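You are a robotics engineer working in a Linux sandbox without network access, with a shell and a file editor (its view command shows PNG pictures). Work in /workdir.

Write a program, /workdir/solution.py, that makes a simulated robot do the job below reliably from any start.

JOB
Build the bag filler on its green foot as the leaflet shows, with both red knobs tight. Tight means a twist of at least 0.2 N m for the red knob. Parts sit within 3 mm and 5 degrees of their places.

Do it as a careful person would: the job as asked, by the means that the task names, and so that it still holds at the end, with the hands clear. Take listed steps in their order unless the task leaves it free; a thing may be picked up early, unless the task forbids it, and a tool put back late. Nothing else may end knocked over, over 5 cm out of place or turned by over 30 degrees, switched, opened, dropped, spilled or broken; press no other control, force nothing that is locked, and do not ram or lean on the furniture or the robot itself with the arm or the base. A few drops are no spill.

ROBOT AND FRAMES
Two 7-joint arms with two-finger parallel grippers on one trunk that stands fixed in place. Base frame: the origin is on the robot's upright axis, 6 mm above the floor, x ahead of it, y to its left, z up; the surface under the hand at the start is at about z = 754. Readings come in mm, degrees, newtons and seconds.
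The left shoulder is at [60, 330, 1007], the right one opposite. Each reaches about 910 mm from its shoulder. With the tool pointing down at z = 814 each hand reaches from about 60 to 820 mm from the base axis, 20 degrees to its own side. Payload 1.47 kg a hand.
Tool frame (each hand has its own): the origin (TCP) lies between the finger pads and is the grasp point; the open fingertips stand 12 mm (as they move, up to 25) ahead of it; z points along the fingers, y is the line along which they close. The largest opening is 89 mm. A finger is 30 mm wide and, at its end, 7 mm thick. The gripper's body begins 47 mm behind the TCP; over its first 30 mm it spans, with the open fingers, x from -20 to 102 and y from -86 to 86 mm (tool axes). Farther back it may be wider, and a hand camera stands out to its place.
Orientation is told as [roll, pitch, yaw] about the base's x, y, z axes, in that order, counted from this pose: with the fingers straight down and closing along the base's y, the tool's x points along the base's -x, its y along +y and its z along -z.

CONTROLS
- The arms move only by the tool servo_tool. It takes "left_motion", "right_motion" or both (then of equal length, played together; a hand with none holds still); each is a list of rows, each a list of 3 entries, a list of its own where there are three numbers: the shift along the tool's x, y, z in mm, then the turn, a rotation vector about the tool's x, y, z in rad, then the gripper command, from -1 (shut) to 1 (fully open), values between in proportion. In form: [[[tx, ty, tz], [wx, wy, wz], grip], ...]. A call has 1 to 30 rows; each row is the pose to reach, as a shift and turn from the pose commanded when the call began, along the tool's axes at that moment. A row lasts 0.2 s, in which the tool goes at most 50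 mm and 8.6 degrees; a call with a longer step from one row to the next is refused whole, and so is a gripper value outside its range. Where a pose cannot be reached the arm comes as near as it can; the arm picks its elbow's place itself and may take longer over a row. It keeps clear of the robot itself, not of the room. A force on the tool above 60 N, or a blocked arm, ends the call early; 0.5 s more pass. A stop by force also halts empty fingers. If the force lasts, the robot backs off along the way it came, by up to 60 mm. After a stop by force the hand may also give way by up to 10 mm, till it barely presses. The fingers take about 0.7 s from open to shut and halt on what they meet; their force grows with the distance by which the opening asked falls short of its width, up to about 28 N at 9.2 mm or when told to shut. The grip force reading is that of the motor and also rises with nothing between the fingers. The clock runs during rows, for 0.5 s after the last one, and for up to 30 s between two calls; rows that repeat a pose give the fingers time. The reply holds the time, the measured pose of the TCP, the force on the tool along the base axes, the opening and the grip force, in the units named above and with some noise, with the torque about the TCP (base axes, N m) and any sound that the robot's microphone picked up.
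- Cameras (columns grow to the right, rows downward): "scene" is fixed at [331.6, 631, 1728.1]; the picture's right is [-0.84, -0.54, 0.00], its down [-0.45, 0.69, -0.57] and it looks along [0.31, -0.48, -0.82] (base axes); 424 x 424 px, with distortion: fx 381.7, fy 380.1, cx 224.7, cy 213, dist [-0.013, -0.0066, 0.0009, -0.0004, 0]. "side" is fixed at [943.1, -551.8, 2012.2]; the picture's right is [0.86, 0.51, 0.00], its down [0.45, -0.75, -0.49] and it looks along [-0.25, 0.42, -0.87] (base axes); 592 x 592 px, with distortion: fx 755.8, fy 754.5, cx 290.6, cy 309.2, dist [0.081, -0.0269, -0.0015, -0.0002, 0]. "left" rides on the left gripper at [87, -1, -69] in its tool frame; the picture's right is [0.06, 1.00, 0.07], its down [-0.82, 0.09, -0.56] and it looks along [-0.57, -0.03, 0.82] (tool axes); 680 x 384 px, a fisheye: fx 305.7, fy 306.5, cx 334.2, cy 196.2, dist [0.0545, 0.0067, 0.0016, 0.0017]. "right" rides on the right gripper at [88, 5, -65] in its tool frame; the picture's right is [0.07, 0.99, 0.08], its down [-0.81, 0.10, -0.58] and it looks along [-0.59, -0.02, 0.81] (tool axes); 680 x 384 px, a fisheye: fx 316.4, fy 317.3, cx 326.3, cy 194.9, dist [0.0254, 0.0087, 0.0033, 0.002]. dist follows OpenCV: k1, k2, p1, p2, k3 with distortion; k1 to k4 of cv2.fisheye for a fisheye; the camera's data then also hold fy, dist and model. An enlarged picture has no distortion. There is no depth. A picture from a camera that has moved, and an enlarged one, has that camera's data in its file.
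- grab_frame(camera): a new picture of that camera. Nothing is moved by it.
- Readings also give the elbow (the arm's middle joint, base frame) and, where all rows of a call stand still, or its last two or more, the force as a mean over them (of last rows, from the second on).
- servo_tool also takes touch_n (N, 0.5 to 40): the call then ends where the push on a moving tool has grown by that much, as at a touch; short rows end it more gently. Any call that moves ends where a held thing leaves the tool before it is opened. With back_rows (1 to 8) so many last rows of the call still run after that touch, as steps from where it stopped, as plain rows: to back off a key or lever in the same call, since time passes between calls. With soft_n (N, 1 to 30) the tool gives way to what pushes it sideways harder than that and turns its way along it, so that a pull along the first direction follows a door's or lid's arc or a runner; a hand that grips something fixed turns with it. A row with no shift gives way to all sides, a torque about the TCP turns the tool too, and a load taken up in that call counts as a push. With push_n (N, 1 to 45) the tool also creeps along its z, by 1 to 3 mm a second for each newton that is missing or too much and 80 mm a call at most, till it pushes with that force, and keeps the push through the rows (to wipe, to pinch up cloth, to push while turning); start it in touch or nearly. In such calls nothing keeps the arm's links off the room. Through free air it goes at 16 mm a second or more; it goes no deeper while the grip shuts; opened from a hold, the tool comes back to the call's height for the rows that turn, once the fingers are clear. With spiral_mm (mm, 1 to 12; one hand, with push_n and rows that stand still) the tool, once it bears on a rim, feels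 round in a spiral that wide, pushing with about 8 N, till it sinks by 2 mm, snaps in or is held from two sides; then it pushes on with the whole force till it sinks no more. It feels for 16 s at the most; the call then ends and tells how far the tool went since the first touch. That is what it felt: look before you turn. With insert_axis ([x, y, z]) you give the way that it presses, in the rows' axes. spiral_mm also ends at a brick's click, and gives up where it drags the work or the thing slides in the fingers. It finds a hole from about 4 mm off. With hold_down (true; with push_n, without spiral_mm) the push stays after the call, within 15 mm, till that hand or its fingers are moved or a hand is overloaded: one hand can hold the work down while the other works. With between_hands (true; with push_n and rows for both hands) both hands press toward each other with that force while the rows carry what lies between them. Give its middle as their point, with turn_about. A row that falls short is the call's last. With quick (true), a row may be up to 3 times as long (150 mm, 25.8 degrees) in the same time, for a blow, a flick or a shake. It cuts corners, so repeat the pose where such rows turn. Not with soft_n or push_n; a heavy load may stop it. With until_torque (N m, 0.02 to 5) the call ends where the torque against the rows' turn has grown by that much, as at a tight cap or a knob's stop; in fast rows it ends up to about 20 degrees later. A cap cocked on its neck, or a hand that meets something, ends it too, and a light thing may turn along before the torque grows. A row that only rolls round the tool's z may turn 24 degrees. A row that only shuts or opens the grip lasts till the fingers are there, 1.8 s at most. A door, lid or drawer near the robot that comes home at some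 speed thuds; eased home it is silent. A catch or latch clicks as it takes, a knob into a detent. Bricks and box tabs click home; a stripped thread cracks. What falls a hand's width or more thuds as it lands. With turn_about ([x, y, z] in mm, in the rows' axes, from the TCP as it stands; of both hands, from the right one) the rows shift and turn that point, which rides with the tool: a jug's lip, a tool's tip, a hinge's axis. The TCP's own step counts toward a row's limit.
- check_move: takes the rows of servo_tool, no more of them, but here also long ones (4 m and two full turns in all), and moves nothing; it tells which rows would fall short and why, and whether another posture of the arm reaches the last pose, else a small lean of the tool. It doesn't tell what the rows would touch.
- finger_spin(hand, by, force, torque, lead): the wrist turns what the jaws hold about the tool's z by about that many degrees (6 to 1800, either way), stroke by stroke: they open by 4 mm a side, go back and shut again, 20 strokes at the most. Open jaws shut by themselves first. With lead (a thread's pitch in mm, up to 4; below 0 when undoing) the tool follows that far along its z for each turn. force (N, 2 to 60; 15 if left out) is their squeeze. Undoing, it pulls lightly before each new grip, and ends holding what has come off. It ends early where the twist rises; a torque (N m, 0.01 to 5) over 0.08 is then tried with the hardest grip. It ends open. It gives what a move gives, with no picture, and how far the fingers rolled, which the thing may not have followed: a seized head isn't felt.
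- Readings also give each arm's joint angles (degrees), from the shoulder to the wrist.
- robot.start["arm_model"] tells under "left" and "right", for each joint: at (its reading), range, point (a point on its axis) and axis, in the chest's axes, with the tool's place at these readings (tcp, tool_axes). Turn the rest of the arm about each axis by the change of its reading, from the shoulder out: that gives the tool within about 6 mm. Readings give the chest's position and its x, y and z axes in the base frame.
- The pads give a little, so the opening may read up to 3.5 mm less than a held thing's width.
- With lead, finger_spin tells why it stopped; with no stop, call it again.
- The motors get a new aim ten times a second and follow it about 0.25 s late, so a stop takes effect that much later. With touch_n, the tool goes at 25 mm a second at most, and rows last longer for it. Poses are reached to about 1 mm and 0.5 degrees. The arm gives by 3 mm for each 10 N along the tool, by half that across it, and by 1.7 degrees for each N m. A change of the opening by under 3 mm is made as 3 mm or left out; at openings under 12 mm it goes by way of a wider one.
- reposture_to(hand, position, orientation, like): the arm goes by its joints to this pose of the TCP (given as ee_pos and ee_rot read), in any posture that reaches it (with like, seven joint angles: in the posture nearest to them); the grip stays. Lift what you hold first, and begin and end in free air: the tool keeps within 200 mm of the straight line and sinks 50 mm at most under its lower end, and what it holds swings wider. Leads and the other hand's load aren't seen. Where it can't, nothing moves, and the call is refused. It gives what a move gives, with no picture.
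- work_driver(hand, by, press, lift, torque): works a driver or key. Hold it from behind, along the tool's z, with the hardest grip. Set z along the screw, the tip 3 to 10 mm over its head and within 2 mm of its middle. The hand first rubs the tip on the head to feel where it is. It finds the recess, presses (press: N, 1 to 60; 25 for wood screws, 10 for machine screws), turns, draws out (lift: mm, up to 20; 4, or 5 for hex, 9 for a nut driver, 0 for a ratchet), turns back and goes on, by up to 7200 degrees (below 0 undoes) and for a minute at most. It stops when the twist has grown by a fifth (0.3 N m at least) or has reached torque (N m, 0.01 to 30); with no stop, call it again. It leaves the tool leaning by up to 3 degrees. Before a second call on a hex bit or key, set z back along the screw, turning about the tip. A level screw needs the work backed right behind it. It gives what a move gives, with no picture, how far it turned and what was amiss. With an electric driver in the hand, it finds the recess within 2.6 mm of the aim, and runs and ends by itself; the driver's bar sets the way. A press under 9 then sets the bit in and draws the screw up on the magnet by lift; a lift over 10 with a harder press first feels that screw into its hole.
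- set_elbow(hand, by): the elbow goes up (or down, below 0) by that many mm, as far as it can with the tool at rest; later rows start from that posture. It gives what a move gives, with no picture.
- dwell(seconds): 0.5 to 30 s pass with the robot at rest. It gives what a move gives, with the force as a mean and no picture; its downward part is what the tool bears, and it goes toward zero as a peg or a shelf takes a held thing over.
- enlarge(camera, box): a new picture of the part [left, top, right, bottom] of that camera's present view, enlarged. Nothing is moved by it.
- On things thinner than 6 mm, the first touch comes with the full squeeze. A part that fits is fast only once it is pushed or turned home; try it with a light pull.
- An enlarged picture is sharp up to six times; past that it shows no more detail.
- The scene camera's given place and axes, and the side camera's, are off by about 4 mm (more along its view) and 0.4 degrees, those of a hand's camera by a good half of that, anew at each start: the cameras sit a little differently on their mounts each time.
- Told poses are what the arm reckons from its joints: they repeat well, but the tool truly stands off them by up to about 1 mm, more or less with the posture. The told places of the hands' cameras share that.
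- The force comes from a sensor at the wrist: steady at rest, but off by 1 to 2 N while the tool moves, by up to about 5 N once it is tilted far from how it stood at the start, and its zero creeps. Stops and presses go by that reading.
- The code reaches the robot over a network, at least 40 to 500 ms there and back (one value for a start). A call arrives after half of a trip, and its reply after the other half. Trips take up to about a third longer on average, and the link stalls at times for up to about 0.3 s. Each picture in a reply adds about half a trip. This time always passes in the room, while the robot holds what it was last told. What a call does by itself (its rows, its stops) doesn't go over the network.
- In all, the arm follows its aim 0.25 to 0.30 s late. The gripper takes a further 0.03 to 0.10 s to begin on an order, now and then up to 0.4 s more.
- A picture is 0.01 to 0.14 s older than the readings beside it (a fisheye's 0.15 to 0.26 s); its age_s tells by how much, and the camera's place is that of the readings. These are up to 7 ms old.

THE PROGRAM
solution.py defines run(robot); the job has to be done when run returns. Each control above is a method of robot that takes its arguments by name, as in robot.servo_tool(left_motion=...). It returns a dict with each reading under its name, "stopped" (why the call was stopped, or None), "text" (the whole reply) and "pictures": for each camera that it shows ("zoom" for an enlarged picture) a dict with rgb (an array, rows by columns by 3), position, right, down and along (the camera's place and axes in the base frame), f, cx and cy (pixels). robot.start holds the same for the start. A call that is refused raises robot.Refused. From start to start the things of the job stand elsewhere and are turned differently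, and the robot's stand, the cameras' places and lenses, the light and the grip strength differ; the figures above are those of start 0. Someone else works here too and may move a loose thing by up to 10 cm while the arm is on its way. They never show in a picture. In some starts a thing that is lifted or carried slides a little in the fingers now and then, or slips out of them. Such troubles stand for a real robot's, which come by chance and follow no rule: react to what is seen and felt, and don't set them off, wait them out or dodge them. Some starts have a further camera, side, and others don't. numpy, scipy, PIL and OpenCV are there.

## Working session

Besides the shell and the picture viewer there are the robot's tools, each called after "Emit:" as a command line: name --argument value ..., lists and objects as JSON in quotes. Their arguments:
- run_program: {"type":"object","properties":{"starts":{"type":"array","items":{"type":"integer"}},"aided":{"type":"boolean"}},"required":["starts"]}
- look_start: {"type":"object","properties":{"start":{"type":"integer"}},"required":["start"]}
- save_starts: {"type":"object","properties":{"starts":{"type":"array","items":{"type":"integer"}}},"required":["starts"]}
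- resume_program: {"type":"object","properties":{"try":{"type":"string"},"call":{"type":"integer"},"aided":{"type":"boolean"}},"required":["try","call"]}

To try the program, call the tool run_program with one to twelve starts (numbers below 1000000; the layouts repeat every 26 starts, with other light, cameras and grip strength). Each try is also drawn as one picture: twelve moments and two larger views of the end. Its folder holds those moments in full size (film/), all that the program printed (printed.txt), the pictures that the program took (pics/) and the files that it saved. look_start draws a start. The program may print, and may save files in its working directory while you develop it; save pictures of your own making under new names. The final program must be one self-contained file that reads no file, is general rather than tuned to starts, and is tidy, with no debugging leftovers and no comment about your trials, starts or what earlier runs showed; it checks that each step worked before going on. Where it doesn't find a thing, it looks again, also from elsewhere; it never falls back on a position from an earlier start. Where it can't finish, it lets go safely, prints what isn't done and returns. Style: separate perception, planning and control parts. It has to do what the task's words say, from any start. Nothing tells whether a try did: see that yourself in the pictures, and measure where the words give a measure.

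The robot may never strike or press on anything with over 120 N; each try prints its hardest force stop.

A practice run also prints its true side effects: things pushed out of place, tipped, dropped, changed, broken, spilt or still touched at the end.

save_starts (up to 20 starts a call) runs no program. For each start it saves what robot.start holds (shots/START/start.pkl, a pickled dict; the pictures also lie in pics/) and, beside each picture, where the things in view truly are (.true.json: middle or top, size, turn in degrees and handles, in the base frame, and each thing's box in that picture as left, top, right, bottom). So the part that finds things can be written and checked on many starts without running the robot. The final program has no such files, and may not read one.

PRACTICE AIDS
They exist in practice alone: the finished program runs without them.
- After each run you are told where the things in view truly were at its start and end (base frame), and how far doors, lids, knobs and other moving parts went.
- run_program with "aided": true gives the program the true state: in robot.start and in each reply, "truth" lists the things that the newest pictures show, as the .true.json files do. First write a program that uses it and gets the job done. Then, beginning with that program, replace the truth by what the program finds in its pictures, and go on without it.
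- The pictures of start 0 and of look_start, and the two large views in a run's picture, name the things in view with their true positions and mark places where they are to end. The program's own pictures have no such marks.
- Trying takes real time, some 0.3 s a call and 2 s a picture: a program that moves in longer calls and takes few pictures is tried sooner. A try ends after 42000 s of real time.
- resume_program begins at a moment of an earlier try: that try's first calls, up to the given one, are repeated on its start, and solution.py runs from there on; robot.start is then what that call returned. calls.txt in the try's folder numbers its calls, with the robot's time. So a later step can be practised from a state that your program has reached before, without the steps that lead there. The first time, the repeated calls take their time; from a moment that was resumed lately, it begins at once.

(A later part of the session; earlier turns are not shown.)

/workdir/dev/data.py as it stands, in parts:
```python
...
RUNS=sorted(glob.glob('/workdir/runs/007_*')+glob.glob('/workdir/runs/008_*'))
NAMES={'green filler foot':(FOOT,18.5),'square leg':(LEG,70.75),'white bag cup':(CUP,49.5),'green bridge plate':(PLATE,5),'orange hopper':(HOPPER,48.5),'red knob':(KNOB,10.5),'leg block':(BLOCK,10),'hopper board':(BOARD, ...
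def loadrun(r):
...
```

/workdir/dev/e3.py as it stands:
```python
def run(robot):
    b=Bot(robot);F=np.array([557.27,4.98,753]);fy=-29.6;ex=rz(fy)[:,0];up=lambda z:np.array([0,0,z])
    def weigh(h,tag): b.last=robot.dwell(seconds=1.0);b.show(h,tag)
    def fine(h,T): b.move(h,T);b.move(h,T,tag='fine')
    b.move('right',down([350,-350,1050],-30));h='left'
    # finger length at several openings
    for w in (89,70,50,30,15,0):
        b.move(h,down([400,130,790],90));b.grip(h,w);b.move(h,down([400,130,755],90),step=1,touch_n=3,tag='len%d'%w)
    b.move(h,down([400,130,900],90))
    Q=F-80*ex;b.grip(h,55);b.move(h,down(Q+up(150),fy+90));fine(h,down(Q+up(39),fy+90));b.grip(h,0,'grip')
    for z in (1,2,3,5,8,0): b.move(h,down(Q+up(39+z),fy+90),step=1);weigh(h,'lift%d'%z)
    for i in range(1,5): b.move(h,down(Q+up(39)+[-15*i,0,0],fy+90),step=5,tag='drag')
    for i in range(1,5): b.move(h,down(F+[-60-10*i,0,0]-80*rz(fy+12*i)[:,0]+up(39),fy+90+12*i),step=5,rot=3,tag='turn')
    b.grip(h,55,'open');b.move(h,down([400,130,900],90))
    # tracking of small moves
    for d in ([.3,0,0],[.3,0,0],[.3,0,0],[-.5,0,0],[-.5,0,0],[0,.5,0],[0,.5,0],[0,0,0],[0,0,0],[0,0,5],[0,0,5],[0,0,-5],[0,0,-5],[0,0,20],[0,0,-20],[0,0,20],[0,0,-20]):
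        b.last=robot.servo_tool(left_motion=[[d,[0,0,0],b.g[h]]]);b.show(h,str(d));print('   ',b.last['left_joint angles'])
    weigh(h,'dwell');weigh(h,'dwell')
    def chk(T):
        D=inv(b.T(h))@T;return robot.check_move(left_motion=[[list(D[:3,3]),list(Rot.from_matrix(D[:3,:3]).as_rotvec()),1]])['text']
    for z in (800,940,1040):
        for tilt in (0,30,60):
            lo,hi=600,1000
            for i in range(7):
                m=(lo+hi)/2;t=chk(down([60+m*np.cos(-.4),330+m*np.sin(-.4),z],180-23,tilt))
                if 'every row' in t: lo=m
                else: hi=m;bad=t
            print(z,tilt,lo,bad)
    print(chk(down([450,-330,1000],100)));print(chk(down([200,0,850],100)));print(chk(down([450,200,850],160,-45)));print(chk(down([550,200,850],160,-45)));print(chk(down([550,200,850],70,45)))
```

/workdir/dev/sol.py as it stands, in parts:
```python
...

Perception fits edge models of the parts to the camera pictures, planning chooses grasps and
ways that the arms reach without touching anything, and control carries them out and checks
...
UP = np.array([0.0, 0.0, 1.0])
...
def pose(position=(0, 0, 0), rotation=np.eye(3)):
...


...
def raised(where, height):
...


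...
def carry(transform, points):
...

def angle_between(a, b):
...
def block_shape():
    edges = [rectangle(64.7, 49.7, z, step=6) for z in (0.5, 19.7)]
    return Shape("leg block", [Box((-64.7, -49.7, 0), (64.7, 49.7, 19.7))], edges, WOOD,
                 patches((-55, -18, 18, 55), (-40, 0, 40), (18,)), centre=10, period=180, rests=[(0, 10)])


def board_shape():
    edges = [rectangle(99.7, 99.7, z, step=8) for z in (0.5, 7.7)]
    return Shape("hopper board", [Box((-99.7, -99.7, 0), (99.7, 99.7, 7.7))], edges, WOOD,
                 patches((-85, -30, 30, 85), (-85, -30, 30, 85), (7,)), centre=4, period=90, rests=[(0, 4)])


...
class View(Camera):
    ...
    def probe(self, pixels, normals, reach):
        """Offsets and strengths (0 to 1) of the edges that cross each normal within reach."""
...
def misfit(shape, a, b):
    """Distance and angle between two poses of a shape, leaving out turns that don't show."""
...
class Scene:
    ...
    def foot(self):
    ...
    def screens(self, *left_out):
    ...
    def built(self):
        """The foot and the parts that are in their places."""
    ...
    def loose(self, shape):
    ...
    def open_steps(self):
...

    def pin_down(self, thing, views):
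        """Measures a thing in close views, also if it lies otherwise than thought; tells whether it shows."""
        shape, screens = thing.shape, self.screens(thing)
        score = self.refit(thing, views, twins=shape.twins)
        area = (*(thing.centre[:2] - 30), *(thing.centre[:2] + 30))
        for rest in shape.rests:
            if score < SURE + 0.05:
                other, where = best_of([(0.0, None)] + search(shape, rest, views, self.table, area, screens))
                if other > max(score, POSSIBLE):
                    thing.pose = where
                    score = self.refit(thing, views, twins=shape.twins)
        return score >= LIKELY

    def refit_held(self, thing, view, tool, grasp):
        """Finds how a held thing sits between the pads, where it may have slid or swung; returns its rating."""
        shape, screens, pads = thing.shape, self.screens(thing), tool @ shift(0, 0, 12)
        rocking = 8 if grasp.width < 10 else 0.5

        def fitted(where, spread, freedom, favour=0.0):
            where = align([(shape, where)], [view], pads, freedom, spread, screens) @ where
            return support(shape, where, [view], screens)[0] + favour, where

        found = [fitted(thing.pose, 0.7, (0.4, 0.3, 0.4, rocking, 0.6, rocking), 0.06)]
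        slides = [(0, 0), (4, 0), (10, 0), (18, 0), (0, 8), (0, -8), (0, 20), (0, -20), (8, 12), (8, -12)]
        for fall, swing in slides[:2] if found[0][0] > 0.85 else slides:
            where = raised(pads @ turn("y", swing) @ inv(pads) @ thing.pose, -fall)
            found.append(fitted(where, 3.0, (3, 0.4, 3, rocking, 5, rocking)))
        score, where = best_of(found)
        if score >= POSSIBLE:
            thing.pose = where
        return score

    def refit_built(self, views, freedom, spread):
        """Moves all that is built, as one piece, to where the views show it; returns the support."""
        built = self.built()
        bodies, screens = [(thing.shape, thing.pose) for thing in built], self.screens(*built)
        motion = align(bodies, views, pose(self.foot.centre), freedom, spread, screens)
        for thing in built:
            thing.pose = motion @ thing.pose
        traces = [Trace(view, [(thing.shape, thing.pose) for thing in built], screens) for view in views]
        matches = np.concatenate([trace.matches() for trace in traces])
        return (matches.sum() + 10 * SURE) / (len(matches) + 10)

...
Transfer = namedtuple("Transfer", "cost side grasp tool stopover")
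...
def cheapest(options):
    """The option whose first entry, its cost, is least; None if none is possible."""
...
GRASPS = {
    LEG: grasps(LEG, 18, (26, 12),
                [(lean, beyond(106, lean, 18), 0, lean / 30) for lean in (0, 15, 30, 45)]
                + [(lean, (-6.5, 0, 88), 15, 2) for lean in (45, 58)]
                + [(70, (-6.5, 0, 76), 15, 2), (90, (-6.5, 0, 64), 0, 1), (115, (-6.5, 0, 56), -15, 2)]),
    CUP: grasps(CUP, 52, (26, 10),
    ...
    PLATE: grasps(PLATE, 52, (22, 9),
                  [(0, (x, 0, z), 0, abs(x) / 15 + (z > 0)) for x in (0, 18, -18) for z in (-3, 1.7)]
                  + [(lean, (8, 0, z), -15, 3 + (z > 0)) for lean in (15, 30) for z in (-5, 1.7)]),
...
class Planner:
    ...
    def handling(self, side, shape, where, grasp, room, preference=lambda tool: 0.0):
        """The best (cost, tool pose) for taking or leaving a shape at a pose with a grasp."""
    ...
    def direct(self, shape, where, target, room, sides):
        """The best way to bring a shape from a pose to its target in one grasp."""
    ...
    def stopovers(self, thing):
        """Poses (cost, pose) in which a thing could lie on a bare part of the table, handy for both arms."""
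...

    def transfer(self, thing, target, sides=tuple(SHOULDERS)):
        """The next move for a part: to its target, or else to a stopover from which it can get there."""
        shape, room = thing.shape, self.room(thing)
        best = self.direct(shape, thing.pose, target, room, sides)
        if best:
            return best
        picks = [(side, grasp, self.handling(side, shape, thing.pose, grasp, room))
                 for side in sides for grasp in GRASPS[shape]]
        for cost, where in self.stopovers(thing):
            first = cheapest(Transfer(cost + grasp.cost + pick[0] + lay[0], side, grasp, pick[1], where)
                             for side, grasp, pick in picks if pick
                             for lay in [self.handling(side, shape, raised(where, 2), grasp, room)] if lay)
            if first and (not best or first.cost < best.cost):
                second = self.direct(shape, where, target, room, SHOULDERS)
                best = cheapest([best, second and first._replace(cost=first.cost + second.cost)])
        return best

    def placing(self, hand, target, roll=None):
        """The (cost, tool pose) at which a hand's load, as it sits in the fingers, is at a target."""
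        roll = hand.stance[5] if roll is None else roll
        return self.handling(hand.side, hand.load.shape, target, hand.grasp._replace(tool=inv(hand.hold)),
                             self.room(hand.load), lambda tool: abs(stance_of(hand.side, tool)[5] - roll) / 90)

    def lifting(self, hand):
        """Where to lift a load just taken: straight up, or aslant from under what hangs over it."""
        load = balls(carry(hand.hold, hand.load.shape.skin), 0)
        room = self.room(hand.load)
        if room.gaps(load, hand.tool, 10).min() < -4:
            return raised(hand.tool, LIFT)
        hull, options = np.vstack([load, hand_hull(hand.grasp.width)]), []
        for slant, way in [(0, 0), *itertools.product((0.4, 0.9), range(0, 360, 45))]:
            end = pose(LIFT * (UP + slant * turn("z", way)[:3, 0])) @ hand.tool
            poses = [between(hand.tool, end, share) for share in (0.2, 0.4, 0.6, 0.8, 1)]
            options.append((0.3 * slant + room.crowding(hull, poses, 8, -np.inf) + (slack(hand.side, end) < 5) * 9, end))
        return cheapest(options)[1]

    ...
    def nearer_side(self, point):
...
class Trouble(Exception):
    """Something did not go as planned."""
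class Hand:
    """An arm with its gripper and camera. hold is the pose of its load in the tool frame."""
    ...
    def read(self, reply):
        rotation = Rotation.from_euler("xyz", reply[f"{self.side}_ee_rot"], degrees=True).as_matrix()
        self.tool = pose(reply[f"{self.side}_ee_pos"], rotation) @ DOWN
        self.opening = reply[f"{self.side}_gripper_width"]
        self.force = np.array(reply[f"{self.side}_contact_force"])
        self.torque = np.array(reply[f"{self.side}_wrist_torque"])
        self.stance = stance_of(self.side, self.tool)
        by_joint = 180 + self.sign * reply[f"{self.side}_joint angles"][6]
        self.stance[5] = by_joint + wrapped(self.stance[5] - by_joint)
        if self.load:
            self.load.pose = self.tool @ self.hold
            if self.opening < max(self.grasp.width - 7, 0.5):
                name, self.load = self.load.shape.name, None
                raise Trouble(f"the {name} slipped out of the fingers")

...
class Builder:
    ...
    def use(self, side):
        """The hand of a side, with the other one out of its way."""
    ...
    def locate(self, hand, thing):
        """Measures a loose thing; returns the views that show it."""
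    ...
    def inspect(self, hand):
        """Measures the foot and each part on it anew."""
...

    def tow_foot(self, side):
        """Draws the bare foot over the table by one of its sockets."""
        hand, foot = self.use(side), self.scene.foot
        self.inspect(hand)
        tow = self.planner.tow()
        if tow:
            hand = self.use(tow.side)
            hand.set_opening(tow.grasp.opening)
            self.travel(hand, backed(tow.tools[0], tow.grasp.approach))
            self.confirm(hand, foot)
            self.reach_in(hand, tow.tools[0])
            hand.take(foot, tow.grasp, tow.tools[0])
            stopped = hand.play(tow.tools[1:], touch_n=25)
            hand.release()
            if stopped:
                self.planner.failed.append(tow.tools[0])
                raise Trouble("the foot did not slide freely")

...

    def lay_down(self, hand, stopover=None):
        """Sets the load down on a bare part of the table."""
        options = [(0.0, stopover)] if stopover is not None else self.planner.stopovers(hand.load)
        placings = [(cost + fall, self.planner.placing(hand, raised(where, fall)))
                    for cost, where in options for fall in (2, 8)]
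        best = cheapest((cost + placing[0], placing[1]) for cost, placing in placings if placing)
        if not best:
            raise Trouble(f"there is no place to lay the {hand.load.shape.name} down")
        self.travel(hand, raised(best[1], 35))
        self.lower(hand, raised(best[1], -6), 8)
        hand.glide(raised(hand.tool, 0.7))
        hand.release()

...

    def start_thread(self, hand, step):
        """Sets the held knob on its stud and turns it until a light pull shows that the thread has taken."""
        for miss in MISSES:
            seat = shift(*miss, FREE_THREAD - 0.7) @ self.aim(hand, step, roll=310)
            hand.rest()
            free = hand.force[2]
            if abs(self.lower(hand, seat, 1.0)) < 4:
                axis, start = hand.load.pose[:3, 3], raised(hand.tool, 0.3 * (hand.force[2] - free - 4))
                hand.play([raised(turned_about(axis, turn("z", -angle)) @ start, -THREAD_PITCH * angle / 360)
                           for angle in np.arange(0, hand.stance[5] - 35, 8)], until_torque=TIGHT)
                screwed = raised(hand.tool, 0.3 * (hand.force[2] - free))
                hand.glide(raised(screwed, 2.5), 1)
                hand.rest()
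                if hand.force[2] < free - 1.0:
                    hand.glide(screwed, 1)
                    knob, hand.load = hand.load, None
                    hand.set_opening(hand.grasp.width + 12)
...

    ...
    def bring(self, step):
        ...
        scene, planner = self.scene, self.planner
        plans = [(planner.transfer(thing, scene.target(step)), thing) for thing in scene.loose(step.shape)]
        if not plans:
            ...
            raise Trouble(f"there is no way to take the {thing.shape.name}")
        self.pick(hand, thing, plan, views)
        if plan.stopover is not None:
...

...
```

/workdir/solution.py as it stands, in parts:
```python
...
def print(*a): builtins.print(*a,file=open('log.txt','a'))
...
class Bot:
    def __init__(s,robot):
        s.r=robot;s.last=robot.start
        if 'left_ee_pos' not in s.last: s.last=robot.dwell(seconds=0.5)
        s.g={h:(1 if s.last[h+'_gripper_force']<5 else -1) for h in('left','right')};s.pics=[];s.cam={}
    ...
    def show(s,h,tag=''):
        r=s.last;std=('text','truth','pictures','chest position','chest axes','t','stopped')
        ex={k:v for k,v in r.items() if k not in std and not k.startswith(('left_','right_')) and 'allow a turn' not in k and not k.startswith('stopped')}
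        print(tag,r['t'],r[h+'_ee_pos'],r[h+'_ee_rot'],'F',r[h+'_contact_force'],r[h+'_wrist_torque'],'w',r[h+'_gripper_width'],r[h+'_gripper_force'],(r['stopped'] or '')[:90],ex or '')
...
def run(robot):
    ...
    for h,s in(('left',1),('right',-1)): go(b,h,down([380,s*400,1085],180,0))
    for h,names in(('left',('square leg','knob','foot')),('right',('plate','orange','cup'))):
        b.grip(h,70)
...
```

```bash
cd /workdir && python - <<'E'
s=open('src/e_planning.py').read()
s=s.replace("abs(x) / 15 + (z > 0)) for x in (0, 18, -18) for z","abs(x) / 15 + (z > 0)) for x in (0, 14, -14, 28, -28) for z")
a=s.index("    def transfer(self");b=s.index("    def placing(")
s=s[:a]+'''    def transfer(self, thing, target, sides=tuple(SHOULDERS)):
        """How to move a part: to its target, else to a stopover on the way; with no target, just aside."""
        shape, room = thing.shape, self.room(thing)
        best = None if target is None else self.direct(shape, thing.pose, target, room, sides)
        if best:
            return best
        picks = [(side, grasp, self.handling(side, shape, thing.pose, grasp, room))
                 for side in sides for grasp in GRASPS[shape]]
        for cost, where in self.stopovers(thing):
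            first = cheapest(Transfer(cost + grasp.cost + pick[0] + lay[0], side, grasp, pick[1], where)
                             for side, grasp, pick in picks if pick
                             for lay in [self.handling(side, shape, raised(where, 2), grasp, room)] if lay)
            if first and target is not None and (not best or first.cost < best.cost):
                second = self.direct(shape, where, target, room, SHOULDERS)
                first = second and first._replace(cost=first.cost + second.cost)
            best = cheapest([best, first])
        return best

    def next_transfer(self, step):
        """The part to move next for a step, which may be one that is in the way, and how (None if unknown)."""
        target, parts = self.scene.target(step), self.scene.loose(step.shape)
        plans = [(self.transfer(part, target), part) for part in parts]
        if not any(plan for plan, _ in plans):
            others = [other for shape in GRASPS if shape is not step.shape for other in self.scene.loose(shape)]
            plans = [(self.transfer(other, None), other) for part, other in itertools.product(parts, others)
                     if not self.takeable(part) and self.takeable(part, other)]
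        best = cheapest((plan.cost, part, plan) for plan, part in plans if plan)
        return best[1:] if best else (parts[0], None)

    def takeable(self, thing, *left_out):
        room = self.room(thing, *left_out)
        return any(self.handling(side, thing.shape, thing.pose, grasp, room)
                   for side in SHOULDERS for grasp in GRASPS[thing.shape])

'''+s[b:]
open('src/e_planning.py','w').write(s)
s=open('src/f_control.py').read()
a=s.index("        plans = [(planner.transfer");b=s.index("        self.pick(hand, thing, plan, views)")
s=s[:a]+'''        if not scene.loose(step.shape):
            raise Trouble(f"no {step.shape.name} is at hand")
        thing, sketch = planner.next_transfer(step)
        hand = self.use(sketch.side if sketch else planner.nearer_side(thing.centre))
        self.inspect(hand)
        if scene.open_steps()[0] != step:
            return
        views = self.locate(hand, thing)
        plan = planner.transfer(thing, scene.target(step) if thing.shape is step.shape else None, [hand.side])
        if not plan and not planner.next_transfer(step)[1]:
            raise Trouble(f"there is no way to take the {thing.shape.name}")
        if not plan or thing in scene.built():
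            return
'''+s[b:]
open('src/f_control.py','w').write(s)
E
cat > dev/probe.py <<'E'


# ---- development probe ----
import pickle as _pickle, traceback as _tb, time as _time
np.set_printoptions(suppress=True,precision=1,linewidth=200)
_run=run
_S=dict(t=0,pic=-1,truth=None,call=0,rec=[],pics={})
_NAMES={'foot':('green filler foot',18.5),'leg':('square leg',70.75),'cup':('white bag cup',49.5),'plate':('green bridge plate',5),'hopper':('orange hopper',48.5),'knob':('red knob',10.5),'leg block':('leg block',10),'hopper board':('hopper board',23)}
def _log(*a):
    with open('log.txt','a') as f: print(f"{_S['t']:.0f}s #{_S['call']}",*a,file=f)
def _err(thing,views=None):
    if thing.shape.name not in _NAMES: return ''
    n,cz=_NAMES[thing.shape.name];c=carry(thing.pose,[0,0,cz]);T=[t for t in _S['truth'] or [] if t['name']==n]
    s=f'{thing.shape.name}@{c} tilt {angle_between(UP,thing.pose[:3,2]):.1f}'
    if T: t=min(T,key=lambda t:norm(c-t['centre']));s+=f" err {c-t['centre']} ({t['tilt']})"
    return s
class _Robot:
    def __init__(s,r): s.r=r;s.start=r.start;s.Refused=r.Refused
    def __getattr__(s,name):
        def f(**k):
            _S['call']+=1
            try: r=getattr(s.r,name)(**k)
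            except Exception as e: _log('  !!',name,repr(e)[:300]);raise
            _S['t']=r.get('t',_S['t'])
            if r.get('pictures'):
                _S['pic']+=1;p=list(r['pictures'].values())[0];p['id']=_S['pic'];_S['truth']=r.get('truth');_S['pics'][p['id']]=dict({a:b for a,b in p.items() if a!='rgb'},truth=[t for t in r.get('truth') or [] if t['name'] in [v[0] for v in _NAMES.values()]])
            elif 'left_ee_pos' in r:
                h=k.get('hand') or ('left' if 'left_motion' in k else 'right');rows=k.get(h+'_motion',[])
                ex={a:b for a,b in r.items() if a not in('text','truth','pictures','chest position','chest axes','t') and not a.startswith(('left_','right_','stopped')) and 'allow a turn' not in a}
                _log('    .',name[:6],h[0],len(rows),{a:b for a,b in k.items() if 'motion' not in a} or '',r[h+'_ee_pos'],r[h+'_ee_rot'],'F',r[h+'_contact_force'],r[h+'_wrist_torque'],'w',r[h+'_gripper_width'],'J',np.array(r[h+'_joint angles'][4:]).round(),(r['stopped'] or '')[:150],ex or '')
            return r
        return f
def _wrap(cls,name,snap=False):
    g=getattr(cls,name)
    def f(self,*a,**k):
        t0=_time.process_time()
        if snap:
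            def enc(x):
                if isinstance(x,Thing): return ('thing',self.things.index(x))
                if isinstance(x,View): return ('view',x.picture['id'],x.camera,x.white,x.opening,x.screens[0][1])
                if isinstance(x,list) and x and isinstance(x[0],View): return ('list',[enc(v) for v in x])
                if isinstance(x,Grasp): return ('grasp',tuple(x))
                return ('raw',None if callable(x) else x)
            e=dict(f=name,t=_S['t'],table=self.table,edge=self.edge,spots=self.bare_spots,things=[(t.shape.name,t.pose,t.tight) for t in self.things],a=[enc(x) for x in a],k=k);_S['rec'].append(e);n=len(_S['rec'])-1
        else: _log('>',name,*[x.side if isinstance(x,Hand) else x.shape.name if isinstance(x,(Thing,Step)) else f'cost {x.cost:.1f} lean {angle_between(-UP,x.grasp.tool[:3,2]):.0f} at {x.grasp.tool[:3,3]} open {x.grasp.opening} relay {x.stopover is not None}' if isinstance(x,Transfer) else '' for x in a])
        before=a[0].pose if snap and isinstance(a[0],Thing) else self.foot.pose if name=='refit_built' else None
        r=g(self,*a,**k)
        if snap:
            e['after']=[(t.shape.name,t.pose,t.tight) for t in self.things];th=a[0] if isinstance(a[0],Thing) else self.foot if name=='refit_built' else None
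            _log(f'  ={name}[{n}] pic{_S["pic"]}',None if r is None else round(float(r),2),f'{_time.process_time()-t0:.0f}s',*([_err(th),'moved %.1f %.1f'%misfit(th.shape,before,th.pose)] if th else ['\n        '+_err(t) for t in self.things]))
        elif name=='lower': _log('  short %.1f'%r)
        return r
    setattr(cls,name,f)
def run(robot):
    for n in('refit','refit_held','refit_built','survey','pin_down'): _wrap(Scene,n,True)
    for n in('survey','inspect','locate','tow_foot','pick','lower','lay_down','aim','insert','start_thread','tighten'): _wrap(Builder,n)
    v=Hand.view
    def view(self,*a): r=v(self,*a);r.opening=self.opening;_S['pics'][r.picture['id']]['view']=('view',r.picture['id'],r.camera,r.white,r.opening,self.tool);return r
    Hand.view=view
    i=Trouble.__init__
    def init(self,m): _log('TROUBLE',m);i(self,m)
    Trouble.__init__=init
    try: _run(_Robot(robot))
    except Exception: print(_tb.format_exc()[-600:]);_log(_tb.format_exc())
    _log('END');_pickle.dump((_S['rec'],_S['pics']),open('rec.pkl','wb'))
E
cat > dev/build.sh <<'E'
#!/bin/bash
# assemble src/ into dev/sol.py; "probe" also writes solution.py with the logging probe, "final" without it
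cd /workdir; cat src/[a-z]_*.py > dev/sol.py
if [ "$1" = probe ]; then cat dev/sol.py dev/probe.py > solution.py; [ -n "$2" ] && echo "$2" >> solution.py; fi
if [ "$1" = final ]; then cp dev/sol.py solution.py; fi
true
E
dev/build.sh probe "MOST_TROUBLES=1"; python -c "import solution"; rm -rf __pycache__; cd dev; python t3.py | grep -E "^(5|7|2):"
```

```text
2: tow l185/2 foot [468. -95.] -8 | leg l 0 c0 | leg l 0 c0 | cup r 0 c0 | plate r 0 c4 | knob r 0 c3 | knob l 0 c3 | hopper r 0 c0 2s
5: tow l135/2 foot [ 434. -123.] -15 | leg l 0 c0 | leg l 0 c0 | cup r 0 c0 | plate r 15 c7 | knob r 0 c3 | knob r 0 c3 | hopper r 0 c0 2s
7: tow l205/2 foot [ 449. -145.] 13 | leg l 0 c0 | leg l 0 c0 | cup r 0 c0 plate NONE | knob r 0 c3 | knob l 0 c3 | hopper r 0 c0 2s
```

Emit:
run_program --starts '[13]' --aided true

```text
start 13: the program ran to its end; ended at 9 s after 5 calls; force stops 0; side effects: none; picture: runs/009_start13/film.png
truly, at the start (base frame, mm): green filler foot middle [557.0, 5.0, 771.0], turned -29.0 degrees; square leg middle [556.0, 259.0, 830.0], turned 77.0 degrees; square leg middle [541.0, 191.0, 830.0], turned 77.0 degrees; white bag cup middle [664.0, -298.0, 810.0], turned 90.0 degrees; green bridge plate middle [473.0, -261.0, 776.0], turned 103.0 degrees; orange hopper middle [587.0, -177.0, 812.0], turned -89.0 degrees; red knob middle [491.0, 253.0, 783.0], turned 12.0 degrees; red knob middle [499.0, 208.0, 783.0], turned -94.0 degrees; leg block middle [524.0, 230.0, 763.0], turned -103.0 degrees; hopper board middle [555.0, -234.0, 776.0], turned -77.0 degrees; bag filler leaflet middle [720.0, 455.0, 886.0], turned -90.0 degrees
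truly, at the end (base frame, mm): green filler foot middle [557.0, 5.0, 771.0], turned -29.0 degrees; square leg middle [556.0, 259.0, 830.0], turned 77.0 degrees; square leg middle [541.0, 191.0, 830.0], turned 77.0 degrees; white bag cup middle [664.0, -298.0, 810.0], turned 90.0 degrees; green bridge plate middle [473.0, -261.0, 776.0], turned 103.0 degrees; orange hopper middle [587.0, -177.0, 812.0], turned -89.0 degrees; red knob middle [491.0, 253.0, 783.0], turned 12.0 degrees; red knob middle [499.0, 208.0, 783.0], turned -94.0 degrees; leg block middle [524.0, 230.0, 763.0], turned -103.0 degrees; hopper board middle [555.0, -234.0, 776.0], turned -77.0 degrees; bag filler leaflet middle [720.0, 455.0, 886.0], turned -90.0 degrees
ine 1469, in overlook
    hand.calibrate()
    ~~~~~~~~~~~~~~^^
  File "solution.py", line 1401, in calibrate
    self.white = white_of(self.view().picture["rgb"])
                          ~~~~~~~~~^^
  File "solution.py", line 1822, in view
    def view(self,*a): r=v(self,*a);r.opening=self.opening;_S['pics'][r.picture['id']]['view']=('view',r.picture['id'],r.camera,r.white,r.opening,self.tool);return r
                                                                                                                                ^^^^^^^
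AttributeError: 'View' object has no attribute 'white'
```

```bash
cd /workdir && sed -i 's/r.opening=self.opening;/r.opening=self.opening;r.white=self.white;/' dev/probe.py && dev/build.sh probe "MOST_TROUBLES=1"; wc -l src/*
```

```text
  200 src/a_geometry.py
  172 src/b_shapes.py
  300 src/c_vision.py
  252 src/d_scene.py
  376 src/e_planning.py
  464 src/f_control.py
 1764 total
```

Emit:
run_program --starts '[13]' --aided true

```text
start 13: the program ran to its end; ended at 233 s after 115 calls; force stops 0; side effects: none; picture: runs/010_start13/film.png
truly, at the start (base frame, mm): green filler foot middle [557.0, 5.0, 771.0], turned -29.0 degrees; square leg middle [556.0, 259.0, 830.0], turned 77.0 degrees; square leg middle [541.0, 191.0, 830.0], turned 77.0 degrees; white bag cup middle [664.0, -298.0, 810.0], turned 90.0 degrees; green bridge plate middle [473.0, -261.0, 776.0], turned 103.0 degrees; orange hopper middle [587.0, -177.0, 812.0], turned -89.0 degrees; red knob middle [491.0, 253.0, 783.0], turned 12.0 degrees; red knob middle [499.0, 208.0, 783.0], turned -94.0 degrees; leg block middle [524.0, 230.0, 763.0], turned -103.0 degrees; hopper board middle [555.0, -234.0, 776.0], turned -77.0 degrees; bag filler leaflet middle [720.0, 455.0, 886.0], turned -90.0 degrees
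truly, at the end (base frame, mm): green filler foot middle [563.0, 35.0, 771.0], turned -3.0 degrees; square leg middle [556.0, 259.0, 830.0], turned 77.0 degrees; square leg middle [643.0, 30.0, 836.0], turned 87.0 degrees; white bag cup middle [664.0, -298.0, 810.0], turned 90.0 degrees; green bridge plate middle [473.0, -261.0, 776.0], turned 103.0 degrees; orange hopper middle [587.0, -177.0, 812.0], turned -89.0 degrees; red knob middle [491.0, 254.0, 783.0], turned 12.0 degrees; red knob middle [499.0, 208.0, 783.0], turned -94.0 degrees; leg block middle [524.0, 230.0, 763.0], turned -103.0 degrees; white counting dish middle [344.0, -630.0, 769.0], turned -141.0 degrees; kitchen scale tare button middle [475.0, -637.0, 772.0], slid to -0.0 (shut 0.0, open 2.0); hopper board middle [555.0, -234.0, 776.0], turned -77.0 degrees; bag filler leaflet middle [720.0, 455.0, 886.0], turned -90.0 degrees; kitchen scale middle [575.0, -616.0, 762.0], turned -110.0 degrees
truly, parts that move: carton flap turns from 0 (shut) to 80 (open) degrees: -0.1 at the start, -0.1 to -0.1 on the way, -0.1 at the end; kitchen scale tare button slides from 0 (shut) to 2 (open) mm: -0 at the start, -0 to -0 on the way, -0 at the end
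Trouble: the foot is not where it was seen
Trouble: the foot is not where it was seen
Not done: second leg, cup, bridge plate, first knob, second knob, hopper
```

```bash
cd /workdir && grep -v '    \. ' runs/010_start13/log.txt | cut -c1-190 | head -60; grep -A12 '> lower' runs/010_start13/log.txt | cut -c1-220 | head -14
```

```text
0s #2 > survey
34s #38   =survey[0] pic27 None 31s 
        foot@[557.2   5.  770.9] tilt 0.0 err [ 0.2 -0.  -0.1] (0) 
        hopper@[ 584.4 -175.8  813.2] tilt 3.6 err [-2.6  1.2  1.2] (0) 
        plate@[ 472.9 -260.8  777.7] tilt 0.3 err [-0.1  0.2  1.7] (0) 
        leg block@[523.6 229.8 761.7] tilt 0.8 err [-0.4 -0.2 -1.3] (0) 
        knob@[498.8 207.9 782.8] tilt 1.3 err [-0.2 -0.1 -0.2] (0) 
        knob@[490.5 253.1 782.1] tilt 2.2 err [-0.5  0.1 -0.9] (0) 
        leg@[541.  189.7 830.1] tilt 0.6 err [-0.  -1.3  0.1] (0) 
        leg@[367.2  76.8 763. ] tilt 90.3 err [-173.8 -114.2  -67. ] (0) 
        hopper board@[ 555.4 -233.5  777.1] tilt 0.4 err [0.4 0.5 1.1] (0) 
        cup@[ 663.7 -298.5  810.2] tilt 0.2 err [-0.3 -0.5  0.2] (0) 
        
34s #38 > tow_foot 
76s #39 > inspect left
88s #44   =refit_built[1] pic29 0.61 0s foot@[557.2   4.8 772.3] tilt 0.0 err [ 0.2 -0.2  1.3] (0) moved 1.4 0.0
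108s #54 > inspect left
120s #59   =refit_built[2] pic32 0.59 0s foot@[562.8  34.3 772.3] tilt 0.3 err [-0.2 -0.7  1.3] (0) moved 3.4 0.9
120s #59 > locate left leg
129s #63   =refit[4] pic34 0.88 0s leg@[541.  190.  830.7] tilt 0.0 err [-0.  -1.   0.7] (0) moved 0.7 0.6
129s #63   =pin_down[3] pic34 1.0 0s leg@[541.  190.  830.7] tilt 0.0 err [-0.  -1.   0.7] (0) moved 0.7 0.6
129s #63 > pick left leg cost 0.0 lean 0 at [ -0.    0.  113.3] open 44 relay False 
138s #67   =refit[5] pic35 0.91 0s leg@[541.  190.1 830.6] tilt 0.0 err [-0.  -0.9  0.6] (0) moved 0.1 0.0
150s #73   =refit_held[6] pic36 0.89 0s leg@[542.4 192.3 883.1] tilt 1.0 err [ 0.4  2.3 -1.9] (0) moved 3.9 1.0
150s #73 > insert left leg
150s #73 > aim left leg
154s #75   =refit_held[7] pic37 0.89 0s leg@[641.7  30.3 881.8] tilt 0.5 err [-0.3  2.3 -1.2] (1) moved 0.4 0.2
154s #75   =refit_built[8] pic37 0.78 0s foot@[562.6  34.6 772.2] tilt 0.3 err [-0.4 -0.4  1.2] (0) moved 0.5 0.0
154s #75 > lower left  
163s #79   short 5.4
165s #81   =refit_held[9] pic38 0.9 0s leg@[643.1  34.  833.8] tilt 1.9 err [ 0.1  5.  -2.2] (1) moved 2.6 1.8
171s #84 > inspect left
182s #90   =refit_built[10] pic40 0.44 0s foot@[563.1  33.9 773.7] tilt 0.3 err [ 0.1 -1.1  2.7] (0) moved 1.8 0.1
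182s #90 TROUBLE the foot is not where it was seen
182s #90 > survey
200s #107   =survey[11] pic52 None 3s 
        leg@[642.7  33.3 835. ] tilt 2.0 err [-0.3  3.3 -1. ] (0) 
        foot@[562.6  33.9 770.8] tilt 0.0 err [-0.4 -1.1 -0.2] (0) 
        hopper@[ 585.  -175.7  813.4] tilt 2.8 err [-2.   1.3  1.4] (0) 
        plate@[ 472.8 -261.2  778.1] tilt 0.3 err [-0.2 -0.2  2.1] (0) 
        leg block@[523.7 229.3 761.8] tilt 0.3 err [-0.3 -0.7 -1.2] (0) 
        knob@[498.7 207.6 782.7] tilt 1.2 err [-0.3 -0.4 -0.3] (0) 
        knob@[490.4 253.1 781.8] tilt 2.2 err [-0.6 -0.9 -1.2] (0) 
        leg@[554.8 263.8 830.7] tilt 6.8 err [-1.2  4.8  0.7] (0) 
        hopper board@[ 555.1 -233.7  777.4] tilt 0.3 err [0.1 0.3 1.4] (0) 
        cup@[ 662.8 -297.7  811.7] tilt 1.0 err [-1.2  0.3  1.7] (0) 
        
210s #108 > inspect left
226s #114   =refit_built[12] pic54 0.45 0s foot@[563.   34.1 773.3] tilt 0.0 err [ 0.  -0.9  2.3] (0) moved 2.6 0.3
226s #114 TROUBLE the foot is not where it was seen
232s #115 END
154s #75 > lower left  
156s #76     . servo_ l 4 {'touch_n': 4} [642.8, 27.1, 916.3] [0.3, -0.9, 86.9] F [-0.3, 0.5, -1.7] [-0.07, -0.03, 0.01] w 17.9 J [ -2.  73. -64.]  
157s #77     . servo_ l 3 {'touch_n': 4} [642.8, 27.0, 911.3] [-0.4, -0.8, 87.4] F [-0.2, 0.4, -1.9] [-0.06, -0.03, 0.01] w 17.9 J [ -2.  71. -64.]  
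158s #78     . servo_ l 2 {'touch_n': 4} [642.8, 27.0, 909.3] [0.3, -0.9, 87.0] F [-0.4, 0.4, -1.9] [-0.07, -0.06, 0.01] w 17.9 J [ -2.  72. -64.]  
163s #79     . servo_ l 25 {'touch_n': 3.5} [642.7, 27.0, 886.6] [-0.1, -1.3, 87.0] F [-0.3, 1.2, -2.1] [0.02, -0.02, 0.0] w 17.9 J [ -3.  69. -64.] stopped in row 20 (left hand): the force on the tool changed by as much
163s #79   short 5.4
165s #80     . servo_ l 7 {'touch_n': 8} [643.0, 27.9, 879.6] [0.0, -1.0, 87.1] F [-0.1, 3.1, -0.7] [0.21, -0.03, 0.03] w 17.9 J [ -2.  68. -64.]  
165s #81   =refit_held[9] pic38 0.9 0s leg@[643.1  34.  833.8] tilt 1.9 err [ 0.1  5.  -2.2] (1) moved 2.6 1.8
167s #82     . servo_ l 2  [642.9, 27.9, 879.6] [0.0, -1.0, 87.1] F [-0.3, 3.0, -0.8] [0.21, -0.07, 0.04] w 17.9 J [ -2.  68. -64.]  
168s #83     . servo_ l 2  [642.6, 26.5, 879.6] [0.0, -1.0, 87.1] F [-0.2, 0.3, -0.1] [-0.04, -0.02, 0.02] w 43.2 J [ -2.  68. -64.]  
171s #84     . servo_ l 8  [641.8, 25.3, 956.7] [0.0, -1.0, 87.1] F [-0.3, 0.5, -0.2] [-0.08, -0.04, 0.01] w 43.2 J [ -3.  79. -64.]  
171s #84 > inspect left
173s #85     . servo_ l 2  [641.9, 25.5, 956.4] [0.0, -1.0, 87.1] F [-0.2, 0.6, -0.1] [-0.08, -0.02, 0.0] w 88.8 J [ -3.  79. -64.]  
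```

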